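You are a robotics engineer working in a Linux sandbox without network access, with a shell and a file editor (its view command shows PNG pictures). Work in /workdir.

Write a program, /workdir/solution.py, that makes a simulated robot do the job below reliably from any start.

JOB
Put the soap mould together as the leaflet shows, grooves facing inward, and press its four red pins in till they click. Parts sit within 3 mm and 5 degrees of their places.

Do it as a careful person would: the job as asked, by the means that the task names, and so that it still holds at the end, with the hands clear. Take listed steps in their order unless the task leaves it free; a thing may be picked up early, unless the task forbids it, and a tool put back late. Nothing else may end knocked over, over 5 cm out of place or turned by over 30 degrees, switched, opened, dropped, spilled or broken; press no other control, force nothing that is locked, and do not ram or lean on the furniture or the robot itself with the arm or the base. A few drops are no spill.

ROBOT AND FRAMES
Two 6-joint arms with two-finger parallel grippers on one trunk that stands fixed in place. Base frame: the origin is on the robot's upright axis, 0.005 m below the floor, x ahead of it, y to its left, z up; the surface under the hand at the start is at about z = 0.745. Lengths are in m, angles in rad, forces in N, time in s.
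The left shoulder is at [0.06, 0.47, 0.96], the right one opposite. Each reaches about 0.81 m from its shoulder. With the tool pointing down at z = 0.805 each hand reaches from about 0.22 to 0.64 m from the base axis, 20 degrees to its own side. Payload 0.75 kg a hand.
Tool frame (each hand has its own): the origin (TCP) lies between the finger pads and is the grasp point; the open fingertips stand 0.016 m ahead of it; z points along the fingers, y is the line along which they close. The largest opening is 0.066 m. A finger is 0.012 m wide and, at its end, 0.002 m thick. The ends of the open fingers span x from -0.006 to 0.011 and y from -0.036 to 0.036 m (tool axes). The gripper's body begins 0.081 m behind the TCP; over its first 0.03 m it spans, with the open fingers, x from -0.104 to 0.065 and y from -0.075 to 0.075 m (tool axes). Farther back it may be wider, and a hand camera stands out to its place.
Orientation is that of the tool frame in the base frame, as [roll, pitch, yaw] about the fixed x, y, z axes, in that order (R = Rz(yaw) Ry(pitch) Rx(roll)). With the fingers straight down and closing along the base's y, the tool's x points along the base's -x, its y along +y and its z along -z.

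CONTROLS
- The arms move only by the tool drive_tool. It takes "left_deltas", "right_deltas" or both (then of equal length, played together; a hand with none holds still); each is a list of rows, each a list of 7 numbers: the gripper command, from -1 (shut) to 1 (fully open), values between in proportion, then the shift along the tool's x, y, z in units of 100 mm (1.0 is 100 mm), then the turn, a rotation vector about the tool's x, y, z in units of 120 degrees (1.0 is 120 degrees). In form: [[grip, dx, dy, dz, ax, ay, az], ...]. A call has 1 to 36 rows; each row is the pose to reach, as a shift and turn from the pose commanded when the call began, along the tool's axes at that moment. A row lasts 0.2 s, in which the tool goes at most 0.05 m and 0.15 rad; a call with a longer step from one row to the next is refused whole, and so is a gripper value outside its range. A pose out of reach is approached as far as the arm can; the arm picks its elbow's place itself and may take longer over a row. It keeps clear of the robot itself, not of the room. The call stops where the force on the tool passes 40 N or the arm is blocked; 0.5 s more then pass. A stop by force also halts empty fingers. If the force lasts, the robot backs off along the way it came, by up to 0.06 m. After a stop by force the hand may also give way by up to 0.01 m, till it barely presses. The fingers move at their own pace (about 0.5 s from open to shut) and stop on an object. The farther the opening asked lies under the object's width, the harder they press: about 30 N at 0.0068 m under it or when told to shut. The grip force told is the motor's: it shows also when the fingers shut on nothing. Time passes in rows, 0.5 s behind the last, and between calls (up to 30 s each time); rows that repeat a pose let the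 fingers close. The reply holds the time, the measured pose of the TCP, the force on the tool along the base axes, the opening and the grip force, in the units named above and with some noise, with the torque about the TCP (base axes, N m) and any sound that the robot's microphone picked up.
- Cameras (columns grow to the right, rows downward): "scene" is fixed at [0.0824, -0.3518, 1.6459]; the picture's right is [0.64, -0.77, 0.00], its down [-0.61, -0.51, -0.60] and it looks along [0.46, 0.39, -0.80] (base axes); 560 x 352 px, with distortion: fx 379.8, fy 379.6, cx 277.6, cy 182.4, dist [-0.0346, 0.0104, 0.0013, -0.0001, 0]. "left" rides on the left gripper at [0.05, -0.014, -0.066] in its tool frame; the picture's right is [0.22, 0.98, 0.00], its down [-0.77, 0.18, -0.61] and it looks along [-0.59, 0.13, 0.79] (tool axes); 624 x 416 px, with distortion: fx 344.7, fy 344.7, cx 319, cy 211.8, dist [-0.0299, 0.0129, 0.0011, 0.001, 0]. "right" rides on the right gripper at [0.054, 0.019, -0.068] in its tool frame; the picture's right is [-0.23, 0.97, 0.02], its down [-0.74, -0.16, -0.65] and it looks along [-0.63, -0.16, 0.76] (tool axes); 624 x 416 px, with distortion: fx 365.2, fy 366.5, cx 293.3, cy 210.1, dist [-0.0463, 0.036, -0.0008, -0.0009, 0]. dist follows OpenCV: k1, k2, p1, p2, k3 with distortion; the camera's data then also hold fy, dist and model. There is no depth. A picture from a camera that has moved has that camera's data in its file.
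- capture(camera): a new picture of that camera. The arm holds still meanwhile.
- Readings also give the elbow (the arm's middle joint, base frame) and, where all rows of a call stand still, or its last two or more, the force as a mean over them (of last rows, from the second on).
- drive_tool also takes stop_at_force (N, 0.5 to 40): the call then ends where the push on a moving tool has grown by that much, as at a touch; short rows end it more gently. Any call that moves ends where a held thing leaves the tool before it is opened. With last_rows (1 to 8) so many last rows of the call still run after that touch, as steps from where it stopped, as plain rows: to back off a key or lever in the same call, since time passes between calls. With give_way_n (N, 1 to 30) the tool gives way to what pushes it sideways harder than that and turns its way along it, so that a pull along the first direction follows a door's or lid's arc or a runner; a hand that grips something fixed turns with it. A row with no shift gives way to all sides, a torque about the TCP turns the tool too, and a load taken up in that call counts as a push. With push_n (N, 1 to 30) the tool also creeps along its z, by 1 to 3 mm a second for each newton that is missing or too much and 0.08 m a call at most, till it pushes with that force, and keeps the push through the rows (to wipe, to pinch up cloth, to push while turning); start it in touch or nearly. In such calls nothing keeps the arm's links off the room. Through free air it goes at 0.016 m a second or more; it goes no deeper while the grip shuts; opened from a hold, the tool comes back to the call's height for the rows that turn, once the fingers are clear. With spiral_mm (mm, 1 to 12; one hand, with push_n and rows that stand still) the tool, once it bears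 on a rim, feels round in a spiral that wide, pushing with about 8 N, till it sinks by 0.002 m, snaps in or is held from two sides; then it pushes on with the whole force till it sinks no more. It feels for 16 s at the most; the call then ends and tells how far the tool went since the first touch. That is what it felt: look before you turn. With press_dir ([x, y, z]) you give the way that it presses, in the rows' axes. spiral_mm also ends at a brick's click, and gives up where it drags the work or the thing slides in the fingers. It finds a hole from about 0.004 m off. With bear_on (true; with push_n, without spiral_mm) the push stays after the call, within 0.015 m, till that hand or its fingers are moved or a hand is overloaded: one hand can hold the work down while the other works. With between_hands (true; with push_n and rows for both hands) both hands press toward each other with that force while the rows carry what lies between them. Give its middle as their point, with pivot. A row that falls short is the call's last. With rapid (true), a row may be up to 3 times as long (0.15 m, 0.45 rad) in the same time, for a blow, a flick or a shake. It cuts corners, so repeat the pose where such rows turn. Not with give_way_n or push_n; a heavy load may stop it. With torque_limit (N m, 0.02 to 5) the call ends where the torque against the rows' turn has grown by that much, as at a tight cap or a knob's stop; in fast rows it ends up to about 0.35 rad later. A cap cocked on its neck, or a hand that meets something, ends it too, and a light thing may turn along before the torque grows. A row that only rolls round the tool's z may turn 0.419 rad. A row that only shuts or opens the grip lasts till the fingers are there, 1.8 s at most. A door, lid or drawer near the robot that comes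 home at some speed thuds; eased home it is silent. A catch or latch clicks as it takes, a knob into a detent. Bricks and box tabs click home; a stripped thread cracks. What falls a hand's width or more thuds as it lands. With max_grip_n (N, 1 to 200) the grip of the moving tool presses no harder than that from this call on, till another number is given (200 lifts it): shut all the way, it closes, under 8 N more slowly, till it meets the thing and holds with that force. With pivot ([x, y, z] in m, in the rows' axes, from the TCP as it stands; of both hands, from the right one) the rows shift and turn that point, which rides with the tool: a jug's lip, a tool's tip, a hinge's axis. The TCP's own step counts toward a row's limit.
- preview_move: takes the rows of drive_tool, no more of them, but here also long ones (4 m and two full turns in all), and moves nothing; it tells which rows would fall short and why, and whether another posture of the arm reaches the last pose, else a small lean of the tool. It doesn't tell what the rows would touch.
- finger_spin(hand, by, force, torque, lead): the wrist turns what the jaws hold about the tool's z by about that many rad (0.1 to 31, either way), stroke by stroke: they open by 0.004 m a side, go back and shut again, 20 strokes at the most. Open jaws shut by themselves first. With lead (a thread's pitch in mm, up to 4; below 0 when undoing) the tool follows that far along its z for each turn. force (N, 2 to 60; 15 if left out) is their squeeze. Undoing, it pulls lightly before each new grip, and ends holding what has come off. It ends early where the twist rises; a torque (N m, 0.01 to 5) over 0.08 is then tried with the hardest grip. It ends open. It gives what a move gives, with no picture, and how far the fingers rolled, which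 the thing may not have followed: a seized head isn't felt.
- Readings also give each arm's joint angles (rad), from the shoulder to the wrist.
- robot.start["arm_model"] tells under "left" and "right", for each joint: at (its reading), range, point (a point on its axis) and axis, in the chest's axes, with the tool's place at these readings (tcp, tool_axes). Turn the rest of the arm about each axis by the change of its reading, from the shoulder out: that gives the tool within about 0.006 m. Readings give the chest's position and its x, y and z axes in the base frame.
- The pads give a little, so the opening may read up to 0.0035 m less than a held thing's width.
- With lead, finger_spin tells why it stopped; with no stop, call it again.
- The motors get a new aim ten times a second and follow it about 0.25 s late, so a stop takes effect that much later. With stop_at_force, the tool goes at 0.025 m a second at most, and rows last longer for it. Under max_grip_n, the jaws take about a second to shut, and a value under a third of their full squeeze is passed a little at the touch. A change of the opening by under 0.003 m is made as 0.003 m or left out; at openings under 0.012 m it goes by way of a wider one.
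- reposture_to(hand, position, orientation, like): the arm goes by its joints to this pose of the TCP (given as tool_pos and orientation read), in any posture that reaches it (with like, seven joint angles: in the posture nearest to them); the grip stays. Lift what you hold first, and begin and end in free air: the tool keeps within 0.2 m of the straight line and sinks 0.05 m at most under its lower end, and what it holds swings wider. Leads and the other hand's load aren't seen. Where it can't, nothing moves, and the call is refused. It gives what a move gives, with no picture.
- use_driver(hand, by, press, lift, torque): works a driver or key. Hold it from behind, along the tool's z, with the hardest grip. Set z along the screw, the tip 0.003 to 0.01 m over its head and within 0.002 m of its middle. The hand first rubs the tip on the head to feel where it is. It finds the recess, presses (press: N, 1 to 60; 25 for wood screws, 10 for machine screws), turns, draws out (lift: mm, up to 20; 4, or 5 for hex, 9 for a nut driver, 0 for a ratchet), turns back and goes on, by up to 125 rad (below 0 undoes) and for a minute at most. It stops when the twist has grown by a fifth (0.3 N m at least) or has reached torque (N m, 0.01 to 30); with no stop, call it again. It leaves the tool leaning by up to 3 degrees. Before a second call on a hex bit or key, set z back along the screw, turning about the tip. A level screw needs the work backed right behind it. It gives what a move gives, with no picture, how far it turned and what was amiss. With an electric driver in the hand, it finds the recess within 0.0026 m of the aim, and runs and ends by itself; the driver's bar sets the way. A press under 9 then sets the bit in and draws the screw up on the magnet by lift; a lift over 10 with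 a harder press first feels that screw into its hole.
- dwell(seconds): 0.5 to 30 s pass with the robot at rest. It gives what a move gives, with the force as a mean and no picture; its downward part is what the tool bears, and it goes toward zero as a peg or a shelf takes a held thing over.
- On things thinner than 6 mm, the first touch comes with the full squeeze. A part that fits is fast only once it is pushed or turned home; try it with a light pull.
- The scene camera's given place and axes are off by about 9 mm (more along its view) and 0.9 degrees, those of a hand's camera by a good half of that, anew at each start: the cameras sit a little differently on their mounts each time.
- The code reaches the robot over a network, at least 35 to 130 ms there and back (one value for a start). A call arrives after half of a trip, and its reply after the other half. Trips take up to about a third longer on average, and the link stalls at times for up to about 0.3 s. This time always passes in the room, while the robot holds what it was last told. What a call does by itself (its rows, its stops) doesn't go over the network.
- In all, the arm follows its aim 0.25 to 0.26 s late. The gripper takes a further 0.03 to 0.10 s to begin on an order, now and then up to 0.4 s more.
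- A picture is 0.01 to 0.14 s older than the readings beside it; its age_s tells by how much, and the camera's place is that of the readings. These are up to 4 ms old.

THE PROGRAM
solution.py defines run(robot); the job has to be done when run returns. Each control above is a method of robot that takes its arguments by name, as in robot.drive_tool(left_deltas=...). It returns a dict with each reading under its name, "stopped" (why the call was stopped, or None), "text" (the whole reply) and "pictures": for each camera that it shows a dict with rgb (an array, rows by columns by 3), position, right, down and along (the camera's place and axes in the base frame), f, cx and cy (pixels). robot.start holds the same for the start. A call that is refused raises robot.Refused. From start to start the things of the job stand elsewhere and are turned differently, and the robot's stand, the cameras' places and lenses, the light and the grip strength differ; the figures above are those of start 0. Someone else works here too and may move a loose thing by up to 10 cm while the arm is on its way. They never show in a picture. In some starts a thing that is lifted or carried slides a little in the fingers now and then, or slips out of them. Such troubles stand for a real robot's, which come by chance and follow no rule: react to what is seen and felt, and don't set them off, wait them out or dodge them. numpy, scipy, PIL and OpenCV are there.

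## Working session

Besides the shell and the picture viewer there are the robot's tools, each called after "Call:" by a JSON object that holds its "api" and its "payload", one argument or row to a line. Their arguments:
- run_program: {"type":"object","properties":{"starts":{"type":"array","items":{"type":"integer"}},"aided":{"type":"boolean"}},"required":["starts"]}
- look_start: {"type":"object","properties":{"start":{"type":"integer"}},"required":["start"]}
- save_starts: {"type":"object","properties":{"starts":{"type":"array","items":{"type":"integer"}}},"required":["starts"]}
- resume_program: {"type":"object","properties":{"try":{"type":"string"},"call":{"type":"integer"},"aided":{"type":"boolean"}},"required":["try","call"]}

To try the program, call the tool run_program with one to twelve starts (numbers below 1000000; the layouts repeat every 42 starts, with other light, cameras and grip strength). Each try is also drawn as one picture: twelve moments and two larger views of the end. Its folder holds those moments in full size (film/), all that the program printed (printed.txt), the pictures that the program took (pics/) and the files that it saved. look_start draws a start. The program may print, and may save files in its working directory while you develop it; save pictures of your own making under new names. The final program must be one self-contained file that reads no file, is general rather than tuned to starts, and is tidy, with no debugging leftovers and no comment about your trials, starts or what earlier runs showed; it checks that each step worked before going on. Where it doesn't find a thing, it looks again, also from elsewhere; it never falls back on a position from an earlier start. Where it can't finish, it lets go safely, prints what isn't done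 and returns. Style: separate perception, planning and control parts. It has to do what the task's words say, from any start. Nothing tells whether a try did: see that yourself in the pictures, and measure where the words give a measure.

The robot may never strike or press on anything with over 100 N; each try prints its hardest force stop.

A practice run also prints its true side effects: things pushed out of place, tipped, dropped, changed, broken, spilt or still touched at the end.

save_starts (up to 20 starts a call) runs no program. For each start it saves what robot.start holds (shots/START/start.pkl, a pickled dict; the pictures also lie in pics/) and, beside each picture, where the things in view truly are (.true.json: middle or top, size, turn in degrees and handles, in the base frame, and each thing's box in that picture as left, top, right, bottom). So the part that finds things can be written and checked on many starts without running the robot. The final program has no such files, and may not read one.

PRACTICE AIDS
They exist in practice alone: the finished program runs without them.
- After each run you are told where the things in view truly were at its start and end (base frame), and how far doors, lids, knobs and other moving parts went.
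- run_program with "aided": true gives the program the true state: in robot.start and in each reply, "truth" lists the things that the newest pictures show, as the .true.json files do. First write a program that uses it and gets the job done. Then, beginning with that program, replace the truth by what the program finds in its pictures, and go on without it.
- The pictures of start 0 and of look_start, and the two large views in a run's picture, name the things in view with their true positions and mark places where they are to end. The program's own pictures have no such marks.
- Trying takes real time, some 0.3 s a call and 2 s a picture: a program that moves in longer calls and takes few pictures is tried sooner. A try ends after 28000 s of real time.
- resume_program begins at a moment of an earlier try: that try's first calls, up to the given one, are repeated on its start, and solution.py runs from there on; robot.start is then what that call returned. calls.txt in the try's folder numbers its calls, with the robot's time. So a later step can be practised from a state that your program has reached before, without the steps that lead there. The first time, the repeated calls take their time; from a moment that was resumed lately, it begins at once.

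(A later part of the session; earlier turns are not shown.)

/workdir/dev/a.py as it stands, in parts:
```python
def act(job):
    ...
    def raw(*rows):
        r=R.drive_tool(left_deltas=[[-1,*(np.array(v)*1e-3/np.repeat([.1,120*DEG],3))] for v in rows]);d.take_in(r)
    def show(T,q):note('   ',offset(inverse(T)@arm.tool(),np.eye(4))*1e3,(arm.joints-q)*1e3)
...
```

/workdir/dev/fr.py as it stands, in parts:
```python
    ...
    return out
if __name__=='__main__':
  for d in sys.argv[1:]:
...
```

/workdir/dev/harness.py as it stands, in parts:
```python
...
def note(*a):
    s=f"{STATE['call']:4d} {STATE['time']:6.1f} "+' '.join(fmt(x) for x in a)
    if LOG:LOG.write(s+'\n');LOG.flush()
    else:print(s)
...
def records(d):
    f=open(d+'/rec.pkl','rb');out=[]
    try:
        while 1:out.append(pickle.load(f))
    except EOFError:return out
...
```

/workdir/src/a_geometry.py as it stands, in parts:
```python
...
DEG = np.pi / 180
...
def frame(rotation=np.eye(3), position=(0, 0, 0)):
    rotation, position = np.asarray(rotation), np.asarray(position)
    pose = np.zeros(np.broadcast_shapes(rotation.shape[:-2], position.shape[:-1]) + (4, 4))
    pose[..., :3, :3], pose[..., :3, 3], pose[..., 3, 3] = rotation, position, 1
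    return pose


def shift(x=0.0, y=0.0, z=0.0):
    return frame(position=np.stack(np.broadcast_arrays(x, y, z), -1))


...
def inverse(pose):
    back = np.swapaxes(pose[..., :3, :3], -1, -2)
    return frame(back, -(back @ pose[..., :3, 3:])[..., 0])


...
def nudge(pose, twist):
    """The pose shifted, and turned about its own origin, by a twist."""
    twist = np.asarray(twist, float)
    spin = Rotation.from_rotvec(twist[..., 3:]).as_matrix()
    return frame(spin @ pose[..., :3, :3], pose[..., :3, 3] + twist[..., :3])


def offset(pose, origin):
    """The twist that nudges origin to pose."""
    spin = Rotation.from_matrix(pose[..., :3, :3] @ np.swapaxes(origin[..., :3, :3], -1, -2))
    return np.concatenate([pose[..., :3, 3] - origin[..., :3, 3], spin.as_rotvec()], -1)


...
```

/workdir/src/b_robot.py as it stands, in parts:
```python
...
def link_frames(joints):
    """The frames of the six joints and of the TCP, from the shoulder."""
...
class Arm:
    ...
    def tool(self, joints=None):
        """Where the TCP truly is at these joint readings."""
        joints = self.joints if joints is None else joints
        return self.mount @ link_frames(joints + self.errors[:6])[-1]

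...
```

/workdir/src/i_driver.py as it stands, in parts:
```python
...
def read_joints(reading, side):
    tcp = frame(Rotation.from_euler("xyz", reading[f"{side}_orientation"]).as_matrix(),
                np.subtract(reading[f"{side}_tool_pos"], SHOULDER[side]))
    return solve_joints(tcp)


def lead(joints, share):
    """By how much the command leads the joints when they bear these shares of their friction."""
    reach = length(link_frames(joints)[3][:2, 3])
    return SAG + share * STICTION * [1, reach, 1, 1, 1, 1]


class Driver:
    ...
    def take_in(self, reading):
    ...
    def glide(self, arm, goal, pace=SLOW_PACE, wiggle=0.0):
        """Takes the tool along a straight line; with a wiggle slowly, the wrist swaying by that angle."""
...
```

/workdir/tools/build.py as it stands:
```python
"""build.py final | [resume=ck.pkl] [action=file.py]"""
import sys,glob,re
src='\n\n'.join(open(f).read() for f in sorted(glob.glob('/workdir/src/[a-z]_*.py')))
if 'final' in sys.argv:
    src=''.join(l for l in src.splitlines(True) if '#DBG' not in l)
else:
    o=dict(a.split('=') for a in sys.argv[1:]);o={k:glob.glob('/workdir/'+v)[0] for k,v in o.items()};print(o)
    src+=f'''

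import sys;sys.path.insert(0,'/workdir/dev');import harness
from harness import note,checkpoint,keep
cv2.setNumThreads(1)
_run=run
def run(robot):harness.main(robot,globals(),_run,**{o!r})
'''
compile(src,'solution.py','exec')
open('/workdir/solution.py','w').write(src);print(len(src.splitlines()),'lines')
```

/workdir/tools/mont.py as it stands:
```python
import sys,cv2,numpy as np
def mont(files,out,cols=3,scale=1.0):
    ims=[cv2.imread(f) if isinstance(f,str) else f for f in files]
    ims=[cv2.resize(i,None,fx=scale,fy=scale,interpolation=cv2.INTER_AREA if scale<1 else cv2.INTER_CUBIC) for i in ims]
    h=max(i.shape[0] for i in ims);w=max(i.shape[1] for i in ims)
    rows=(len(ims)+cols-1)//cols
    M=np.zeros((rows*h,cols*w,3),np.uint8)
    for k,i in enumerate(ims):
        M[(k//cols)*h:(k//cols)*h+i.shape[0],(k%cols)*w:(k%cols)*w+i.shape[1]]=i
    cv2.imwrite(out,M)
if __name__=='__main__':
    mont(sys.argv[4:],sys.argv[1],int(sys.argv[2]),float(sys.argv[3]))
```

```bash
cd /workdir && cut -c12-120 runs/016_start2/notes.txt
```

```text
 RESUME /workdir/runs/014_start2/ck_0157_over.pkl
 to and fro 2
     [-0.0 -0.0 -0.4 0.0 0.0 -0.0] [0.0 -0.4 -0.7 0.0 1.1 -0.0]
     [0.0 0.2 -0.3 -0.0 0.0 -0.0] [-0.2 0.3 -1.6 -0.0 1.2 -0.2]
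     [0.2 0.2 -0.6 -2.0 -0.0 -0.1] [0.6 -0.5 -1.4 -1.3 0.4 0.9]
     [-0.2 0.2 -0.8 -0.0 0.0 -0.1] [-0.5 -0.8 -1.6 -0.0 2.3 -0.5]
     [0.1 0.9 -1.8 -1.9 0.0 1.8] [-0.5 -0.2 -6.1 -1.2 4.8 1.6]
     [-0.0 1.1 -1.4 -1.9 0.0 1.8] [-1.0 0.4 -5.6 -1.2 3.7 1.2]
     [-0.2 0.5 -0.0 -0.9 0.0 2.0] [-0.8 0.2 -0.4 -0.6 -0.5 1.4]
     [-0.2 1.0 -1.1 -1.9 0.0 1.9] [-1.1 0.0 -3.9 -1.3 2.4 1.1]
 to and fro 0
     [-3.9 -1.0 5.0 7.1 -6.9 2.6] [-4.9 1.2 15.5 -1.1 -6.9 -1.9]
     [-4.2 -1.8 4.1 7.0 -6.9 1.6] [-4.3 -2.5 18.3 -1.1 -6.1 -2.3]
     [-4.3 -2.2 4.3 7.1 -6.8 2.7] [-3.9 -3.5 20.7 -1.0 -7.4 -0.9]
     [-4.5 -2.8 4.6 7.2 -7.8 2.7] [-3.1 -4.5 23.4 -1.7 -8.4 0.2]
     [-3.9 -2.4 5.3 7.1 -6.8 2.7] [-3.0 -2.2 22.1 -1.0 -10.1 0.1]
     [-3.9 -1.9 4.5 7.1 -6.8 2.6] [-3.6 -1.6 18.4 -1.0 -6.9 -0.6]
     [-4.0 -1.7 4.9 7.1 -7.9 1.7] [-3.7 -0.6 18.2 -1.9 -7.1 -1.4]
     [-4.2 -2.4 4.4 7.1 -6.9 1.7] [-3.4 -3.5 21.1 -1.1 -7.8 -1.3]
 to and fro 1
     [0.9 -0.8 0.4 0.5 0.3 6.0] [2.4 0.4 0.7 0.7 -0.9 8.3]
     [1.4 -0.9 -0.0 0.6 0.3 6.0] [3.3 0.6 -1.0 0.8 0.6 9.1]
     [1.3 -0.6 0.4 0.6 -0.7 6.0] [3.1 2.1 -1.9 -0.0 0.7 9.1]
     [0.7 -1.2 0.6 0.5 0.3 6.1] [2.6 -0.7 3.2 0.7 -2.3 8.4]
     [0.6 -1.4 0.3 0.5 0.3 6.1] [2.7 -1.9 4.2 0.7 -2.0 8.5]
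     [1.9 -0.8 0.7 0.6 0.3 6.0] [4.0 2.7 -1.9 0.8 -0.5 9.7]
     [1.1 -1.5 0.6 0.6 0.3 6.1] [3.7 -0.7 3.2 0.8 -2.3 9.5]
     [1.1 -0.6 0.6 0.7 0.4 8.0] [2.3 1.6 -0.5 0.9 -0.9 10.1]
 to and fro in one call
     [2.2 3.4 -5.1 -9.1 5.8 -0.7] [-0.4 1.0 -19.5 -1.4 7.7 -0.8]
     [2.3 3.4 -4.9 -9.1 5.8 -0.7] [-0.3 1.5 -19.5 -1.4 7.3 -0.7]
     [2.4 3.7 -4.8 -9.1 5.8 -0.7] [-0.5 2.3 -20.2 -1.4 7.2 -0.9]
     [2.5 3.8 -4.7 -9.1 5.8 -0.7] [-0.4 3.1 -21.2 -1.4 7.3 -0.8]
     [2.5 3.8 -5.1 -7.2 6.8 -0.7] [-1.3 3.3 -22.8 0.7 9.6 -2.3]
     [2.3 3.5 -4.7 -7.2 4.8 -1.7] [-0.7 3.3 -21.7 -0.9 9.8 -2.1]
     [2.4 3.5 -4.1 -7.2 4.8 -1.6] [-0.4 4.0 -20.8 -0.9 8.2 -1.8]
     [2.2 3.1 -3.7 -5.2 4.9 -1.5] [-0.8 4.1 -19.4 0.4 8.2 -2.5]
 turn 3 2
     [-0.2 -0.1 0.4 -1.9 -0.0 1.0] [0.4 -1.2 3.4 -1.3 -3.6 1.8]
     [-0.2 -0.1 0.4 -1.9 -0.0 1.0] [0.4 -1.2 3.4 -1.3 -3.6 1.8]
     [-0.2 -0.1 0.4 -1.9 -0.0 1.0] [0.4 -1.2 3.4 -1.3 -3.6 1.8]
     [-0.2 -0.1 0.4 -1.9 -0.0 1.0] [0.4 -1.2 3.4 -1.3 -3.6 1.8]
     [-0.8 -1.3 1.7 7.3 -5.7 1.4] [0.4 2.9 1.4 0.2 4.9 1.7]
     [-0.8 -1.4 1.7 7.3 -5.7 1.4] [0.5 2.5 2.1 0.2 4.7 1.8]
     [-0.8 -1.4 1.7 7.3 -5.7 1.4] [0.5 2.5 2.1 0.2 4.7 1.8]
     [-0.7 -1.7 2.5 10.1 -5.8 -0.5] [0.3 4.5 1.7 2.1 5.2 -0.8]
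     [-0.8 -2.2 2.9 12.1 -6.7 -0.4] [0.6 4.5 2.9 2.6 6.2 -0.6]
 turn 3 -6
     [0.0 0.0 0.0 0.0 0.0 0.0] [0.0 0.0 0.0 0.0 0.0 0.0]
     [0.4 0.9 0.0 -3.1 2.9 -0.1] [-0.7 0.4 -0.6 0.2 -4.1 -0.9]
     [1.3 2.1 0.4 -9.2 6.7 -0.3] [-0.5 0.8 0.1 -0.7 -12.3 -0.6]
     [1.0 2.0 1.7 -10.2 6.7 -0.2] [-0.4 0.9 4.6 -1.4 -17.6 -0.2]
     [-0.4 2.8 3.0 -18.1 0.4 -2.3] [0.4 0.0 10.7 -11.7 -25.0 1.8]
     [-0.4 2.9 3.1 -18.1 0.4 -2.3] [0.2 0.3 10.6 -11.8 -25.1 1.6]
     [-1.4 3.4 5.6 -23.9 -4.7 -2.2] [1.2 1.4 17.5 -19.8 -34.3 5.2]
     [-1.4 3.5 5.6 -23.9 -4.7 -2.2] [1.0 1.6 17.1 -19.8 -34.2 5.1]
     [-1.4 3.0 7.7 -32.5 -5.8 -0.3] [4.4 -1.2 29.1 -26.6 -49.2 12.9]
 turn 4 2
     [-0.1 -0.1 0.1 -2.0 0.9 -0.0] [0.3 -1.7 3.1 -0.6 -3.5 0.5]
     [-0.1 -0.1 0.1 -2.0 0.9 -0.0] [0.3 -1.7 3.1 -0.6 -3.5 0.5]
     [-0.1 -0.1 0.1 -2.0 0.9 -0.0] [0.3 -1.7 3.1 -0.6 -3.5 0.5]
     [-0.1 -0.1 0.1 -2.0 0.9 -0.0] [0.3 -1.7 3.1 -0.6 -3.5 0.5]
     [1.2 -0.7 -0.7 -0.2 9.9 2.1] [-0.3 -4.3 4.4 7.9 -6.7 -0.8]
     [1.2 -0.8 -0.7 -0.2 9.9 2.1] [-0.1 -4.5 4.7 7.9 -6.8 -0.7]
     [1.2 -0.8 -0.7 -0.2 9.9 2.1] [-0.1 -4.5 4.7 7.9 -6.8 -0.7]
     [1.2 -0.8 -0.7 -0.2 9.9 2.1] [-0.1 -4.5 4.7 7.9 -6.8 -0.7]
     [1.0 -0.9 -1.5 -7.8 15.6 -3.9] [-0.0 -12.1 14.3 7.4 -18.2 -6.4]
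 turn 4 -6
     [0.0 0.0 0.0 0.0 0.0 0.0] [0.0 0.0 0.0 0.0 0.0 0.0]
     [-1.0 -1.3 0.0 5.3 -7.8 -0.0] [1.3 0.5 -0.8 -2.7 9.4 2.2]
     [-3.2 -1.3 -0.4 7.6 -17.7 -0.2] [0.2 1.0 -2.7 -9.2 18.9 3.2]
     [-3.0 -1.5 -0.6 5.8 -19.7 -0.3] [1.9 0.5 -2.6 -12.0 19.2 5.8]
     [-2.4 -0.9 -2.9 3.4 -26.5 1.3] [5.4 2.1 -13.3 -19.0 31.1 12.8]
     [-2.4 -0.9 -3.0 1.5 -26.6 1.2] [5.9 1.0 -11.9 -20.4 29.3 13.8]
     [-2.4 -0.9 -3.0 1.5 -26.6 1.2] [5.9 1.0 -11.9 -20.4 29.3 13.8]
     [-2.4 -1.1 -5.3 -1.8 -38.4 0.6] [11.1 1.1 -19.8 -31.8 42.6 21.6]
     [-2.4 -1.1 -5.4 -1.7 -40.4 0.5] [11.7 1.9 -21.2 -33.3 44.7 22.6]
 turn 5 2
     [0.0 0.0 0.0 0.0 0.0 0.0] [0.0 0.0 0.0 0.0 0.0 0.0]
     [0.0 0.0 0.0 0.0 0.0 0.0] [0.0 0.0 0.0 0.0 0.0 0.0]
     [0.0 0.0 0.0 0.0 0.0 0.0] [0.0 0.0 0.0 0.0 0.0 0.0]
     [0.0 0.0 0.0 0.0 0.0 0.0] [0.0 0.0 0.0 0.0 0.0 0.0]
     [-0.1 0.5 -0.1 3.1 -4.8 8.8] [-0.1 4.3 -7.4 -1.6 8.5 9.0]
     [-0.0 0.5 -0.1 1.2 -4.9 8.8] [0.6 3.6 -6.2 -3.0 6.7 10.1]
     [-0.0 0.5 -0.1 1.2 -4.9 8.8] [0.6 3.6 -6.2 -3.0 6.7 10.1]
     [-0.0 0.5 -0.1 1.2 -4.9 8.8] [0.6 3.6 -6.2 -3.0 6.7 10.1]
     [0.5 0.2 -0.3 2.2 -4.8 17.8] [1.5 4.2 -7.6 -2.1 8.2 19.7]
 turn 5 -6
     [-0.3 0.2 -0.1 -2.0 -0.1 -0.1] [-0.2 -1.0 1.3 -1.5 -1.7 0.2]
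     [-0.3 0.2 -0.1 -2.0 -0.1 -0.1] [-0.2 -1.0 1.3 -1.5 -1.7 0.2]
     [0.2 -0.1 -0.0 0.5 1.9 -12.9] [-0.2 -0.4 0.6 1.8 -1.0 -13.6]
     [0.1 0.3 -0.0 -1.7 1.8 -14.9] [-0.4 -0.6 0.7 0.2 -2.7 -15.4]
     [0.3 0.9 0.1 -5.3 1.8 -21.0] [0.2 -0.5 0.9 -2.3 -5.6 -20.1]
     [0.8 0.6 0.1 -3.6 3.7 -31.8] [0.2 -0.0 0.5 0.4 -5.5 -31.7]
     [0.8 0.5 0.1 -3.5 3.7 -31.8] [0.4 -0.2 0.8 0.4 -5.6 -31.5]
     [-0.1 0.5 0.0 -3.5 -0.4 -40.9] [0.2 -0.6 1.0 -2.7 -2.7 -39.8]
     [0.8 0.6 0.0 -3.6 2.5 -50.7] [0.6 0.3 -0.4 -0.4 -4.2 -50.0]
 turn 5 12
     [0.2 0.3 0.1 -2.1 2.0 9.0] [-0.1 -0.6 1.2 0.2 -3.5 8.8]
     [-0.7 -0.3 -0.0 1.8 -2.8 15.9] [-0.4 -0.3 0.3 -1.1 3.1 15.8]
     [-0.9 -0.3 0.0 2.0 -4.7 25.8] [-0.1 0.5 -0.9 -2.4 4.9 26.4]
     [-0.9 -0.2 -0.0 2.0 -3.6 44.7] [-0.5 0.1 -0.2 -1.5 4.0 44.7]
     [-0.3 -0.6 -0.0 1.1 -4.6 53.6] [1.5 0.2 -0.3 -2.8 4.0 55.9]
     [0.1 -0.8 -0.3 3.4 -0.5 58.7] [0.5 -0.2 -0.6 2.0 3.7 58.6]
     [0.5 -0.1 -0.3 -1.5 1.3 81.5] [1.0 -0.7 -0.0 0.0 -1.1 82.5]
     [0.9 0.6 -0.4 -4.5 2.0 90.4] [1.4 -0.3 -0.7 -1.5 -3.6 92.2]
     [0.4 -0.8 -0.5 2.2 1.5 95.5] [0.7 -1.3 0.3 2.7 1.7 95.4]
 END cpu 0.387 real 90.473
```

```bash
cd /workdir && export OPENBLAS_NUM_THREADS=1; cat > dev/q.py <<'E'
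from load import *
np.set_printoptions(precision=1)
R=[r for r in records('runs/014_start2') if r[0]<=157]+records('runs/016_start2')[1:]
def pose(r,s='left'):return frame(Rotation.from_euler('xyz',r[s+'_orientation']).as_matrix(),r[s+'_tool_pos'])
C=pose(R[0][3]);print(R[-1][3]['text'])
eul=lambda T:Rotation.from_matrix(T[:3,:3]).as_euler('xyz')
for c,n,kw,r in R:
    if 'left_deltas' in kw:
        C=C@nudge(np.eye(4),np.array(kw['left_deltas'])[-1,1:]*np.repeat([.1,120*DEG],3))
        if c>214 and c<262:print(c,C[:3,3]*1e3,eul(C)*1e3,'|',np.array(r['left_tool_pos'])*1e3,np.array(r['left_orientation'])*1e3)
E
python dev/q.py
```

```text
time: 327.7
left_tool_pos: [0.4122, 0.1982, 0.9088]
left_orientation: [-3.141, 0.106, 0.157]
left_ft_force: [-1.8, 1.5, -0.4]
left_wrist_torque: [0.02, 0.04, 0.08]
left_opening: 0.015
left_gripper_force: 22.5
left_joint angles: [0.623, 0.424, 0.0, 1.492, 0.077, 1.3, -2.384]
left_elbow: [0.204, 0.3661, 1.209]
right_tool_pos: [0.3349, 0.0858, 0.8907]
right_orientation: [-2.025, 0.018, -0.96]
right_ft_force: [-3.1, -5.7, 2.0]
right_wrist_torque: [0.0, -0.03, -0.08]
right_opening: 0.066
right_gripper_force: 0.1
right_joint angles: [1.293, 0.661, 0.0, 1.562, -1.709, 0.604, 0.524]
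right_elbow: [0.1232, -0.2482, 1.16]
left joints allow a turn about the tool's z of: [0.524, -5.411]
chest position: [0.0, 0.0001, 0.9601]
chest axes: [[1.0, 0.0, 0.0], [0.0, 1.0, 0.0], [0.0, 0.0, 1.0]]
215 [413.5 198.3 907.7] [-3097.3    67.2   222. ] | [414.7 197.4 911.5] [-3103.    68.   217.]
216 [413.5 198.3 907.7] [-3095.3    67.2   222. ] | [414.5 197.5 911.1] [-3105.    68.   216.]
217 [413.5 198.3 907.7] [-3093.3    67.2   222. ] | [414.5 197.5 911.1] [-3105.    68.   216.]
218 [413.5 198.3 907.7] [-3091.3    67.2   222. ] | [414.5 197.5 911.1] [-3105.    68.   216.]
219 [413.5 198.3 907.7] [-3089.3    67.2   222. ] | [414.5 197.5 911.1] [-3105.    68.   216.]
220 [413.5 198.3 907.7] [-3087.3    67.2   222. ] | [413.6 198.5 909.9] [-3096.    74.   216.]
221 [413.5 198.3 907.7] [-3085.3    67.2   222. ] | [413.5 198.6 909.9] [-3096.    74.   216.]
222 [413.5 198.3 907.7] [-3083.3    67.2   222. ] | [413.5 198.6 909.9] [-3096.    74.   216.]
223 [413.5 198.3 907.7] [-3081.3    67.2   222. ] | [413.6 198.9 909.1] [-3093.    74.   218.]
224 [413.5 198.3 907.7] [-3079.3    67.2   222. ] | [413.3 199.4 908.8] [-3091.    75.   218.]
225 [413.5 198.3 907.7] [-3085.3    67.2   222. ] | [413.3 199.4 908.8] [-3091.    75.   218.]
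226 [413.5 198.3 907.7] [-3091.3    67.2   222. ] | [413.9 198.6 908.7] [-3094.    72.   218.]
227 [413.5 198.3 907.7] [-3097.3    67.2   222. ] | [415.  197.7 908.2] [-3100.    68.   218.]
228 [413.5 198.3 907.7] [-3103.3    67.2   222. ] | [414.7 197.8 906.9] [-3101.    68.   218.]
229 [413.5 198.3 907.7] [-3109.3    67.2   222. ] | [413.5 196.7 905.6] [-3109.    74.   220.]
230 [413.5 198.3 907.7] [-3115.3    67.2   222. ] | [413.5 196.6 905.5] [-3109.    74.   220.]
231 [413.5 198.3 907.7] [-3121.3    67.2   222. ] | [412.6 195.9 903.1] [-3115.    79.   220.]
232 [413.5 198.3 907.7] [-3127.3    67.2   222. ] | [412.6 195.8 903.1] [-3115.    79.   220.]
233 [413.5 198.3 907.7] [-3133.3    67.2   222. ] | [412.4 196.3 901. ] [-3124.    80.   218.]
234 [413.5 198.3 907.7] [-3133.3    65.2   221.9] | [412.3 196.4 900.9] [-3126.    79.   218.]
235 [413.5 198.3 907.7] [-3133.3    63.2   221.9] | [412.3 196.4 900.9] [-3126.    79.   218.]
236 [413.5 198.3 907.7] [-3133.3    61.2   221.9] | [412.3 196.4 900.9] [-3126.    79.   218.]
237 [413.5 198.3 907.7] [-3133.3    59.2   221.9] | [412.3 196.4 900.9] [-3126.    79.   218.]
238 [413.5 198.3 907.7] [-3133.3    57.2   221.9] | [413.4 197.3 901.6] [-3124.    70.   216.]
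239 [413.5 198.3 907.7] [-3133.3    55.2   221.9] | [413.4 197.4 901.6] [-3124.    70.   216.]
240 [413.5 198.3 907.7] [-3133.3    53.2   221.8] | [413.4 197.4 901.6] [-3124.    70.   216.]
241 [413.5 198.3 907.7] [-3133.3    51.2   221.8] | [413.4 197.4 901.6] [-3124.    70.   216.]
242 [413.5 198.3 907.7] [-3133.3    49.2   221.8] | [413.2 197.5 902.3] [-3131.    64.   222.]
243 [413.5 198.3 907.7] [-3133.3    55.2   221.9] | [413.2 197.5 902.3] [-3131.    64.   222.]
244 [413.5 198.3 907.7] [-3133.3    61.2   221.9] | [411.9 198.5 902.4] [-3126.    72.   222.]
245 [413.5 198.3 907.7] [-3133.3    67.2   222. ] | [409.8 197.9 902.9] [-3124.    82.   222.]
246 [413.5 198.3 907.7] [-3133.3    73.2   222. ] | [409.9 198.1 903.1] [-3126.    84.   222.]
247 [413.5 198.3 907.7] [-3133.3    79.2   222.1] | [410.7 197.7 905.5] [-3129.    91.   220.]
248 [413.5 198.3 907.7] [-3133.3    85.2   222.1] | [410.7 197.7 905.6] [-3131.    91.   220.]
249 [413.5 198.3 907.7] [-3133.3    91.2   222.2] | [410.7 197.7 905.6] [-3131.    91.   220.]
250 [413.5 198.3 907.7] [-3133.3    97.2   222.2] | [410.6 197.8 908. ] [-3135.   103.   220.]
251 [413.5 198.3 907.7] [-3133.2   103.2   222.3] | [410.6 197.8 908.1] [-3135.   105.   220.]
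252 [413.5 198.3 907.7] [-3133.5   103.2   220.2] | [410.6 197.8 908.1] [-3135.   105.   220.]
253 [413.5 198.3 907.7] [-3133.7   103.2   218.2] | [410.6 197.8 908.1] [-3135.   105.   220.]
254 [413.5 198.3 907.7] [-3133.9   103.2   216.2] | [410.6 197.8 908.1] [-3135.   105.   220.]
255 [413.5 198.3 907.7] [-3134.1   103.3   214.2] | [410.6 197.8 908.1] [-3135.   105.   220.]
256 [413.5 198.3 907.7] [-3134.3   103.3   212.2] | [410.6 197.3 908.3] [-3133.   110.   211.]
257 [413.5 198.3 907.7] [-3134.5   103.3   210.2] | [410.7 197.3 908.3] [-3135.   110.   211.]
258 [413.5 198.3 907.7] [-3134.7   103.3   208.2] | [410.7 197.3 908.3] [-3135.   110.   211.]
259 [413.5 198.3 907.7] [-3134.9   103.3   206.2] | [410.7 197.3 908.3] [-3135.   110.   211.]
260 [413.5 198.3 907.7] [-3135.1   103.3   204.2] | [411.1 197.7 908.4] [-3135.   110.   202.]
261 [413.5 198.3 907.7] [-3134.5   103.3   210.2] | [410.9 197.4 908.5] [-3137.   110.   202.]
```

```bash
cd /workdir && export OPENBLAS_NUM_THREADS=1; cat > dev/a.py <<'E'
def act(job):
    d,b=job.driver,job.bench;arm=b.arms[0];R=d.robot
    top=nudge(shift(z=0.13)@arm.tool(),[0,0,0,0.25,-0.3,0.5])
    d.glide(arm,shift(z=0.1)@arm.tool());d.glide(arm,top)
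    away=inverse(link_frames(arm.joints)[-1])@link_frames(arm.joints-[.025,.05,.025,.025,.025,.025])[-1]
    def raw(*poses):
        r=R.drive_tool(left_deltas=[[-1,*(offset(p,np.eye(4))/np.repeat([.1,120*DEG],3))] for p in poses]);d.take_in(r)
    for ax,step,n in ((0,0,5),(3,1.5,36),(4,1.5,36),(5,1.5,36),(0,.2,16),(2,.2,16)):
        note('SWEEP',ax)
        for k in range(n):
            P=nudge(np.eye(4),np.eye(6)[ax]*step*1e-3)
            raw(P@away,P@away,P,P)
E
python tools/build.py resume=runs/014_start2/ck_0157_over.pkl action=dev/a.py
cat > dev/q.py <<'E'
from load import *
np.set_printoptions(precision=1)
R=[r for r in records('runs/014_start2') if r[0]<=157]+records('runs/017_start2')[1:]
def pose(r,s='left'):return frame(Rotation.from_euler('xyz',r[s+'_orientation']).as_matrix(),r[s+'_tool_pos'])
C=pose(R[0][3]);D=[]
eul=lambda T:Rotation.from_matrix(T[:3,:3]).as_euler('xyz')
for c,n,kw,r in R:
    if 'left_deltas' in kw:
        C=C@nudge(np.eye(4),np.array(kw['left_deltas'])[-1,1:]*np.repeat([.1,120*DEG],3))
        if c>159:D.append((c,C,pose(r)))
if __name__=='__main__':
  for c,C,P in D:print(c,(C[:3,3]-D[0][1][:3,3])*1e3 if c>272 else '',eul(C)*1e3 if c<=272 else '','|',(P[:3,3]-D[0][2][:3,3])*1e3,eul(P)*1e3)
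E
```

```text
{'resume': '/workdir/runs/014_start2/ck_0157_over.pkl', 'action': '/workdir/dev/a.py'}
2361 lines
```

Call:
{"api": "resume_program", "payload": {
  "try": "014_start2",
  "call": 157,
  "aided": true
}}

```text
start 2: the program ran to its end; ended at 436 s after 147 calls; force stops 0; side effects: sm end1 is still touched; picture: runs/017_start2/film.png
truly, at the start (base frame, m): long mould wall middle [0.409, 0.272, 0.768], turned 8.0 degrees; short mould wall middle [0.324, 0.483, 0.768], turned -148.0 degrees; long mould wall middle [0.416, 0.333, 0.768], turned -1.0 degrees; short mould wall middle [0.246, 0.247, 0.768], turned -80.0 degrees; long divider middle [0.591, -0.102, 0.775], turned 1.0 degrees; long divider middle [0.591, -0.131, 0.775], turned -179.0 degrees; short divider middle [0.592, -0.161, 0.775], turned -179.0 degrees; short divider middle [0.593, -0.19, 0.775], turned -179.0 degrees; short divider middle [0.593, -0.22, 0.775], turned -180.0 degrees; short divider middle [0.594, -0.249, 0.775], turned -179.0 degrees; locking pin middle [0.376, -0.151, 0.754], turned -87.0 degrees; locking pin middle [0.245, 0.094, 0.754], turned -140.0 degrees; locking pin middle [0.412, -0.169, 0.754], turned 76.0 degrees; locking pin middle [0.383, 0.238, 0.754], turned 74.0 degrees; pin block middle [0.299, 0.044, 0.764], turned -76.0 degrees; mould base middle [0.459, 0.083, 0.758], turned -76.0 degrees
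truly, at the end (base frame, m): long mould wall middle [0.375, 0.063, 0.786], turned -76.0 degrees; short mould wall middle [0.324, 0.483, 0.768], turned -148.0 degrees; long mould wall middle [0.542, 0.104, 0.786], turned 104.0 degrees; short mould wall middle [0.431, 0.207, 0.961], turned -141.0 degrees; long divider middle [0.591, -0.102, 0.775], turned 1.0 degrees; long divider middle [0.591, -0.131, 0.775], turned -179.0 degrees; short divider middle [0.592, -0.161, 0.775], turned -179.0 degrees; short divider middle [0.593, -0.19, 0.775], turned -179.0 degrees; short divider middle [0.593, -0.22, 0.775], turned -180.0 degrees; short divider middle [0.594, -0.249, 0.775], turned -179.0 degrees; locking pin middle [0.376, -0.151, 0.754], turned -87.0 degrees; locking pin middle [0.245, 0.094, 0.754], turned -140.0 degrees; locking pin middle [0.412, -0.169, 0.754], turned 76.0 degrees; locking pin middle [0.383, 0.238, 0.754], turned 74.0 degrees; pin block middle [0.299, 0.044, 0.764], turned -76.0 degrees; mould base middle [0.459, 0.083, 0.758], turned -76.0 degrees
```

```bash
cd /workdir && export OPENBLAS_NUM_THREADS=1; cat runs/017_start2/notes.txt | cut -c1-200; python dev/q.py | sed 's/\. / /g; s/\.\]/]/g; s/  */ /g'
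```

```text
 157    0.0 RESUME /workdir/runs/014_start2/ck_0157_over.pkl
 159  229.4 SWEEP 0
 164  236.5 SWEEP 3
 200  287.5 SWEEP 4
 236  338.7 SWEEP 5
 272  389.8 SWEEP 0
 288  412.7 SWEEP 2
 304  435.6 END cpu 0.570 real 156.594
160 [-2987.1 -345.5 704.2] | [0 0 0] [-3005 -335 712]
161 [-2987.1 -345.5 704.2] | [ 0.6 -0.9 0.5] [-3003 -339 710]
162 [-2987.1 -345.5 704.2] | [ 1.1 -0.4 0 ] [-3007 -337 712]
163 [-2987.1 -345.5 704.2] | [ 1.2 -1.3 -0.1] [-3003 -339 712]
164 [-2987.1 -345.5 704.2] | [ 0.7 -1.6 0.4] [-3005 -335 712]
165 [-2985.6 -345.5 704.2] | [ 0.3 -1.1 1 ] [-3003 -336 712]
166 [-2984.1 -345.5 704.2] | [ 0.9 -1.1 0.4] [-3000 -337 710]
167 [-2982.6 -345.5 704.2] | [ 1.1 -2 1.1] [-3002 -337 712]
168 [-2981.1 -345.5 704.2] | [ 0.7 -0.7 1 ] [-2998 -338 710]
169 [-2979.6 -345.5 704.2] | [ 1.5 -1.8 0.8] [-2998 -338 710]
170 [-2978.1 -345.5 704.2] | [ 2.1 -2 1 ] [-2998 -337 712]
171 [-2976.6 -345.5 704.2] | [ 0.8 -1.6 0.6] [-2995 -339 712]
172 [-2975.1 -345.5 704.2] | [ 0.5 -1.6 -0.1] [-2995 -337 714]
173 [-2973.6 -345.5 704.2] | [ 1.5 -0.9 -0.7] [-2991 -337 712]
174 [-2972.1 -345.5 704.2] | [ 0.3 -0.3 -2.2] [-2979 -342 709]
175 [-2970.6 -345.5 704.2] | [ 1.1 -0.4 -0.2] [-2988 -337 710]
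176 [-2969.1 -345.5 704.2] | [ 1.2 -1.2 0.1] [-2986 -337 712]
177 [-2967.6 -345.5 704.2] | [ 1.9 -1 -0.7] [-2985 -339 710]
178 [-2966.1 -345.5 704.2] | [ 2 -1.7 -0.2] [-2984 -337 712]
179 [-2964.6 -345.5 704.2] | [ 1.4 -1.2 -0.3] [-2981 -335 710]
180 [-2963.1 -345.5 704.2] | [ 1 -0.8 -0.1] [-2979 -335 710]
181 [-2961.6 -345.5 704.2] | [ 0.9 -0.7 -0.3] [-2979 -337 712]
182 [-2960.1 -345.5 704.2] | [ 0.6 -0.8 0.6] [-2978 -337 712]
183 [-2958.6 -345.5 704.2] | [ 0.6 -0.8 0.5] [-2974 -339 710]
184 [-2957.1 -345.5 704.2] | [ 1.3 -0.3 0 ] [-2976 -336 714]
185 [-2955.6 -345.5 704.2] | [ 1 0 -0.2] [-2972 -339 712]
186 [-2954.1 -345.5 704.2] | [ 1.3 -0.2 0.5] [-2971 -339 712]
187 [-2952.6 -345.5 704.2] | [ 0.7 -0.2 0.2] [-2971 -340 714]
188 [-2951.1 -345.5 704.2] | [ 1.3 -0.1 1 ] [-2967 -337 714]
189 [-2949.6 -345.5 704.2] | [ 1.7 -0.8 -0.4] [-2965 -337 712]
190 [-2948.1 -345.5 704.2] | [ 1.4 -0.5 0 ] [-2962 -338 712]
191 [-2946.6 -345.5 704.2] | [1.2 0.6 0.9] [-2960 -338 710]
192 [-2945.1 -345.5 704.2] | [0.6 0.5 0.5] [-2959 -340 710]
193 [-2943.6 -345.5 704.2] | [ 0.9 -1 -0.7] [-2959 -340 710]
194 [-2942.1 -345.5 704.2] | [ 1.2 -0.9 -0.8] [-2958 -337 713]
195 [-2940.6 -345.5 704.2] | [ 1.3 -1.7 0.4] [-2958 -337 713]
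196 [-2939.1 -345.5 704.2] | [ 1.6 -1.4 0.2] [-2956 -337 713]
197 [-2937.6 -345.5 704.2] | [ 0.8 -1.8 0.6] [-2955 -339 712]
198 [-2936.1 -345.5 704.2] | [ 1.2 -1.4 -0.4] [-2953 -339 712]
199 [-2934.6 -345.5 704.2] | [ 0.8 -1.8 -0.4] [-2953 -339 712]
200 [-2933.1 -345.5 704.2] | [ 1.4 -1.5 0.3] [-2951 -337 714]
201 [-2933 -346.9 703.8] | [ 0.8 -0.1 -0.2] [-2950 -338 714]
202 [-2932.9 -348.4 703.5] | [ 1.6 -0.7 -0.8] [-2949 -340 714]
203 [-2932.8 -349.9 703.2] | [ 1.3 -2 -0.6] [-2950 -344 712]
204 [-2932.7 -351.3 702.9] | [ 1.4 -1.6 -0.4] [-2950 -344 710]
205 [-2932.6 -352.8 702.5] | [ 0.9 -1.5 0.4] [-2950 -346 711]
206 [-2932.4 -354.3 702.2] | [ 0.9 -0.5 0.1] [-2946 -347 708]
207 [-2932.3 -355.7 701.9] | [ 1 -1.3 -0.6] [-2948 -351 709]
208 [-2932.2 -357.2 701.5] | [ 1.8 -2 0.1] [-2950 -351 710]
209 [-2932.1 -358.7 701.2] | [ 1.5 -0.7 0.2] [-2950 -353 710]
210 [-2932 -360.1 700.9] | [ 1.9 -1.2 0.2] [-2948 -354 709]
211 [-2931.9 -361.6 700.5] | [ 1.7 -0.7 0 ] [-2946 -354 709]
212 [-2931.7 -363.1 700.2] | [ 1.7 -1.5 0.3] [-2950 -356 709]
213 [-2931.6 -364.5 699.9] | [ 0.8 -1 0.7] [-2948 -358 709]
214 [-2931.5 -366 699.5] | [ 0.9 -1.7 0.6] [-2948 -359 707]
215 [-2931.4 -367.5 699.2] | [ 0.5 0.4 -0.1] [-2946 -359 707]
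216 [-2931.3 -368.9 698.9] | [ 1 -0.2 -0.4] [-2948 -363 707]
217 [-2931.1 -370.4 698.5] | [ 1.4 -1 0 ] [-2950 -368 707]
218 [-2931 -371.9 698.2] | [ 1.5 -1.1 0.6] [-2948 -368 705]
219 [-2930.9 -373.3 697.8] | [ 1.9 -0.2 0.7] [-2948 -368 705]
220 [-2930.8 -374.8 697.5] | [ 1.3 -1.6 0.1] [-2945 -370 704]
221 [-2930.6 -376.3 697.2] | [ 0.8 -1 0.5] [-2948 -370 704]
222 [-2930.5 -377.7 696.8] | [ 1.7 -1.1 -0.6] [-2944 -370 704]
223 [-2930.4 -379.2 696.5] | [ 1.8 -1.6 -0.2] [-2948 -374 705]
224 [-2930.3 -380.7 696.2] | [ 1.7 -1.7 -0.6] [-2943 -375 702]
225 [-2930.1 -382.1 695.8] | [ 0.7 -2.3 1 ] [-2949 -377 703]
226 [-2930 -383.6 695.5] | [ 1.2 -1.3 -0.7] [-2944 -377 701]
227 [-2929.9 -385.1 695.1] | [-0.1 -0.4 -1 ] [-2946 -380 701]
228 [-2929.8 -386.5 694.8] | [ 0.7 -1.2 0.5] [-2948 -386 700]
229 [-2929.6 -388 694.5] | [ 0.3 -1.6 0.7] [-2946 -384 700]
230 [-2929.5 -389.5 694.1] | [ 1 -1.5 -0.5] [-2944 -384 700]
231 [-2929.4 -390.9 693.8] | [ 0.1 -1.3 -2.1] [-2934 -387 698]
232 [-2929.2 -392.4 693.4] | [ 1.3 -1.2 1 ] [-2948 -386 702]
233 [-2929.1 -393.9 693.1] | [ 1.1 -0.8 -0.4] [-2942 -391 700]
234 [-2929 -395.3 692.7] | [ 1.2 -2.2 0.6] [-2943 -388 698]
235 [-2928.8 -396.8 692.4] | [ 1 -0.4 -1.2] [-2937 -393 698]
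236 [-2928.7 -398.3 692.1] | [ 1.7 -1.3 0.3] [-2946 -391 701]
237 [-2928.1 -398 690.5] | [ 1.3 -1.1 0.6] [-2944 -394 702]
238 [-2927.5 -397.6 688.9] | [ 1.3 -0.7 0.7] [-2943 -394 702]
239 [-2926.9 -397.3 687.3] | [ 1.3 -1.2 0 ] [-2946 -393 693]
240 [-2926.3 -397 685.7] | [ 1.5 -1.6 0.5] [-2943 -393 693]
241 [-2925.6 -396.7 684.1] | [ 1.1 -0.5 -0.5] [-2943 -393 693]
242 [-2925 -396.4 682.5] | [ 1 -1.3 -0.2] [-2941 -393 693]
243 [-2924.4 -396 680.9] | [ 1.4 -1 -0.7] [-2939 -391 684]
244 [-2923.8 -395.7 679.3] | [ 1 -2.5 -0.1] [-2937 -389 682]
245 [-2923.2 -395.4 677.8] | [ 1.4 -2.1 0 ] [-2937 -389 682]
246 [-2922.6 -395.1 676.2] | [ 1.2 -1.5 0.5] [-2937 -392 683]
247 [-2922 -394.7 674.6] | [ 0.9 -0.7 0.4] [-2937 -391 680]
248 [-2921.4 -394.4 673 ] | [ 1.5 -0.9 0 ] [-2934 -389 679]
249 [-2920.8 -394.1 671.4] | [ 1 -1 -0.1] [-2937 -389 682]
250 [-2920.1 -393.7 669.8] | [ 1 -1.4 -0.4] [-2934 -391 674]
251 [-2919.5 -393.4 668.2] | [ 0.9 -0.8 0.2] [-2935 -386 674]
252 [-2918.9 -393.1 666.7] | [ 0.4 1.2 -1.4] [-2930 -391 674]
253 [-2918.3 -392.8 665.1] | [-0.4 -1.1 -0.4] [-2933 -389 669]
254 [-2917.7 -392.4 663.5] | [ 0.8 -0.9 -0.4] [-2934 -387 668]
255 [-2917.1 -392.1 661.9] | [ 1.5 -1.7 0 ] [-2932 -389 666]
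256 [-2916.5 -391.8 660.3] | [ 0.8 -1.1 -0.2] [-2934 -384 670]
257 [-2915.9 -391.4 658.7] | [ 0.7 -0.8 -0.2] [-2934 -389 663]
258 [-2915.3 -391.1 657.2] | [ 1.2 -1.4 -0.2] [-2930 -384 663]
259 [-2914.7 -390.7 655.6] | [ 1.2 -1.8 0.6] [-2930 -384 658]
260 [-2914.1 -390.4 654 ] | [ 1.5 -1.5 0.3] [-2929 -389 662]
261 [-2913.5 -390.1 652.4] | [ 1.9 -2.6 0.1] [-2932 -391 660]
262 [-2912.9 -389.7 650.8] | [ 1.9 -1.4 -0.4] [-2930 -386 656]
263 [-2912.3 -389.4 649.3] | [ 1.8 -1.6 0.1] [-2930 -387 655]
264 [-2911.7 -389 647.7] | [ 1.3 -1.6 -1.4] [-2923 -382 651]
265 [-2911.1 -388.7 646.1] | [ 1.1 -1.6 0.3] [-2928 -382 651]
266 [-2910.5 -388.4 644.5] | [ 1.3 -0.9 -0.8] [-2923 -386 651]
267 [-2909.9 -388 643 ] | [ 1 -0.2 -0.9] [-2925 -380 653]
268 [-2909.3 -387.7 641.4] | [ 0.6 -0.5 -0.6] [-2925 -382 651]
269 [-2908.7 -387.3 639.8] | [ 2 -1.3 -0.8] [-2925 -388 644]
270 [-2908.1 -387 638.2] | [ 1 -0.8 -0.4] [-2923 -380 642]
271 [-2907.5 -386.6 636.6] | [ 0.5 -2.1 0.5] [-2925 -380 644]
272 [-2906.9 -386.3 635.1] | [ 1.4 -1.1 0.5] [-2923 -384 639]
273 [0.1 0.1 0.1] | [ 2.3 -0.3 0.6] [-2922 -377 641]
274 [0.3 0.2 0.2] | [ 2.2 -0.5 1.6] [-2927 -382 642]
275 [0.4 0.3 0.2] | [ 2.7 -1 0.1] [-2925 -384 640]
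276 [0.6 0.4 0.3] | [ 2.3 -0.6 1.4] [-2923 -382 640]
277 [0.7 0.5 0.4] | [ 1 -1.2 0.5] [-2920 -384 639]
278 [0.9 0.7 0.5] | [ 0.7 -0.9 0.2] [-2918 -381 637]
279 [1 0.8 0.5] | [ 1.6 -0.4 0.4] [-2925 -382 641]
280 [1.2 0.9 0.6] | [ 3.5 -0.1 1.2] [-2924 -382 641]
281 [1.3 1 0.7] | [ 2.1 -0.1 1.7] [-2923 -381 642]
282 [1.5 1.1 0.8] | [ 1.2 -0.1 1.4] [-2923 -386 641]
283 [1.6 1.2 0.8] | [1.8 0.4 1.4] [-2924 -381 640]
284 [1.8 1.3 0.9] | [1.7 0.1 1.2] [-2922 -381 640]
285 [1.9 1.4 1 ] | [2.7 0.1 0.7] [-2922 -384 637]
286 [2.1 1.5 1.1] | [3.3 1.9 1.2] [-2923 -382 639]
287 [2.2 1.6 1.1] | [3.5 1.4 0.8] [-2922 -379 640]
288 [2.4 1.8 1.2] | [3.9 1.3 1.8] [-2920 -382 637]
289 [2.4 1.8 1 ] | [2.9 0.6 1.2] [-2925 -384 639]
290 [2.4 1.9 0.8] | [3.4 0.3 0.9] [-2922 -384 639]
291 [2.5 2 0.7] | [3.5 1.2 0.5] [-2924 -384 641]
292 [2.5 2.1 0.5] | [4.2 1.7 0.6] [-2925 -381 642]
293 [2.5 2.2 0.3] | [ 4.1 1.4 -0.5] [-2923 -386 639]
294 [2.6 2.2 0.1] | [ 4.1 1.4 -0.4] [-2918 -386 637]
295 [ 2.6 2.3 -0.1] | [3.8 1.1 0.6] [-2920 -382 639]
296 [ 2.6 2.4 -0.2] | [ 3.5 0.3 -1.4] [-2918 -382 639]
297 [ 2.7 2.5 -0.4] | [ 3.7 0.3 -0.3] [-2925 -382 642]
298 [ 2.7 2.6 -0.6] | [ 3.7 1.2 -0.5] [-2924 -382 644]
299 [ 2.7 2.6 -0.8] | [ 4 2.3 -1 ] [-2923 -379 639]
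300 [ 2.8 2.7 -1 ] | [ 3.3 1.7 -1.8] [-2918 -382 635]
301 [ 2.8 2.8 -1.1] | [ 3.8 2 -1.8] [-2925 -382 641]
302 [ 2.8 2.9 -1.3] | [ 3.7 2.2 -3.6] [-2922 -382 639]
303 [ 2.9 3 -1.5] | [ 4 1.9 -1.7] [-2922 -384 639]
304 [ 2.9 3.1 -1.7] | [ 4.3 2.5 -1.9] [-2922 -382 642]
```

```bash
cd /workdir && export OPENBLAS_NUM_THREADS=1; cat > dev/a.py <<'E'
def act(job):
    d,b=job.driver,job.bench;arm=b.arms[0];R=d.robot
    top=shift(z=0.11)@arm.tool()
    def raw(*rows,**kw):
        r=R.drive_tool(left_deltas=[[-1,*(np.array(v)*1e-3/np.repeat([.1,120*DEG],3))] for v in rows],**kw);d.take_in(r)
    E=np.eye(6)
    def series(name,n,f):
        d.glide(arm,top);raw(8*E[2],16*E[2]+20*E[5],20*E[2]+20*E[5]);out=[]
        for k in range(n):
            T=arm.tool();f(k);out.append(offset(inverse(T)@arm.tool(),np.eye(4))*1e3)
        out=np.array(out);note(name,'sd',out[1:].std(0),'\n   z',out[:,2],'\n   az',out[:,5])
        d.command[arm]=arm.joints+lead(arm.joints,np.array([0,1,1,0,0,1]))
    series('z.3',14,lambda k:raw(.3*E[2]))
    series('z2+a4',14,lambda k:raw(2*E[2]+4*E[5]))
    series('z1+a12',12,lambda k:raw(1*E[2]+12*E[5]))
    series('a4, z2',14,lambda k:raw(2*E[2] if k%2 else 4*E[5]))
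    series('a4 x3rows',12,lambda k:raw(4*E[5],4*E[5],4*E[5]))
    series('a4 with z-2 and back',12,lambda k:raw(4*E[5]-2*E[2],4*E[5]))
    series('a4 pivot',12,lambda k:raw(4*E[5],pivot=[0,0,0.02]))
    series('a4 rapid',12,lambda k:raw(4*E[5],rapid=True))
    series('a4 saf',12,lambda k:raw(4*E[5],stop_at_force=30))
    series('a4 give',12,lambda k:raw(4*E[5]+.5*E[2],give_way_n=30))
    series('a4 torque',12,lambda k:raw(4*E[5],torque_limit=4))
E
python tools/build.py resume=runs/014_start2/ck_0157_over.pkl action=dev/a.py
cat > dev/q.py <<'E'
from load import *
R=records('runs/014_start2')
p=[r for c,n,k,r in R if n=='capture'][30]['pictures'];print(p)
E=[]
for c,n,kw,r in R:
    if n!='capture':
        q=np.array(r['left_joint angles']);j=read_joints(r,'left');E.append(np.r_[q,j])
E=np.array(E);np.set_printoptions(precision=4);print(E[[5,50,100]])
E
python dev/q.py
```

```text
{'resume': '/workdir/runs/014_start2/ck_0157_over.pkl', 'action': '/workdir/dev/a.py'}
2361 lines
{'left': {'position': array([0.46, 0.35, 1.09]), 'right': array([-0.93,  0.37,  0.01]), 'down': array([0.36, 0.91, 0.2 ]), 'along': array([ 0.07,  0.19, -0.98]), 'f': 318.6, 'cx': 302.2, 'cy': 216.3, 'fy': 317.2, 'dist': array([-0.08,  0.02,  0.  , -0.  ,  0.  ]), 'model': 'radial', 'age_s': 0.023}}
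[[ 0.162   0.106   0.      2.039   1.042   0.806   2.375  -0.1624  0.1049  2.0398 -1.0405  0.8062 -2.3779]
 [ 0.552   0.929   0.      0.935   0.239   1.159   2.264  -0.5522  0.9287  0.9361 -0.2388  1.1584 -2.2658]
 [ 0.579   0.6     0.      1.492   0.161   1.215  -2.396  -0.5797  0.6004  1.4907 -0.1609  1.2161  2.3958]]
```

Call:
{"api": "resume_program", "payload": {
  "try": "014_start2",
  "call": 157,
  "aided": true
}}

```text
start 2: the program ran to its end; ended at 373 s after 160 calls; force stops 0; side effects: sm end1 is still touched; picture: runs/018_start2/film.png
truly, at the start (base frame, m): long mould wall middle [0.409, 0.272, 0.768], turned 8.0 degrees; short mould wall middle [0.324, 0.483, 0.768], turned -148.0 degrees; long mould wall middle [0.416, 0.333, 0.768], turned -1.0 degrees; short mould wall middle [0.246, 0.247, 0.768], turned -80.0 degrees; long divider middle [0.591, -0.102, 0.775], turned 1.0 degrees; long divider middle [0.591, -0.131, 0.775], turned -179.0 degrees; short divider middle [0.592, -0.161, 0.775], turned -179.0 degrees; short divider middle [0.593, -0.19, 0.775], turned -179.0 degrees; short divider middle [0.593, -0.22, 0.775], turned -180.0 degrees; short divider middle [0.594, -0.249, 0.775], turned -179.0 degrees; locking pin middle [0.376, -0.151, 0.754], turned -87.0 degrees; locking pin middle [0.245, 0.094, 0.754], turned -140.0 degrees; locking pin middle [0.412, -0.169, 0.754], turned 76.0 degrees; locking pin middle [0.383, 0.238, 0.754], turned 74.0 degrees; pin block middle [0.299, 0.044, 0.764], turned -76.0 degrees; mould base middle [0.459, 0.083, 0.758], turned -76.0 degrees
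truly, at the end (base frame, m): long mould wall middle [0.375, 0.063, 0.786], turned -76.0 degrees; short mould wall middle [0.324, 0.483, 0.768], turned -148.0 degrees; long mould wall middle [0.542, 0.104, 0.786], turned 104.0 degrees; short mould wall middle [0.431, 0.196, 0.939], turned -170.0 degrees; long divider middle [0.591, -0.102, 0.775], turned 1.0 degrees; long divider middle [0.591, -0.131, 0.775], turned -179.0 degrees; short divider middle [0.592, -0.161, 0.775], turned -179.0 degrees; short divider middle [0.593, -0.19, 0.775], turned -179.0 degrees; short divider middle [0.593, -0.22, 0.775], turned -180.0 degrees; short divider middle [0.594, -0.249, 0.775], turned -179.0 degrees; locking pin middle [0.376, -0.151, 0.754], turned -87.0 degrees; locking pin middle [0.245, 0.094, 0.754], turned -140.0 degrees; locking pin middle [0.412, -0.169, 0.754], turned 76.0 degrees; locking pin middle [0.383, 0.238, 0.754], turned 74.0 degrees; pin block middle [0.299, 0.044, 0.764], turned -76.0 degrees; mould base middle [0.459, 0.083, 0.758], turned -76.0 degrees
```

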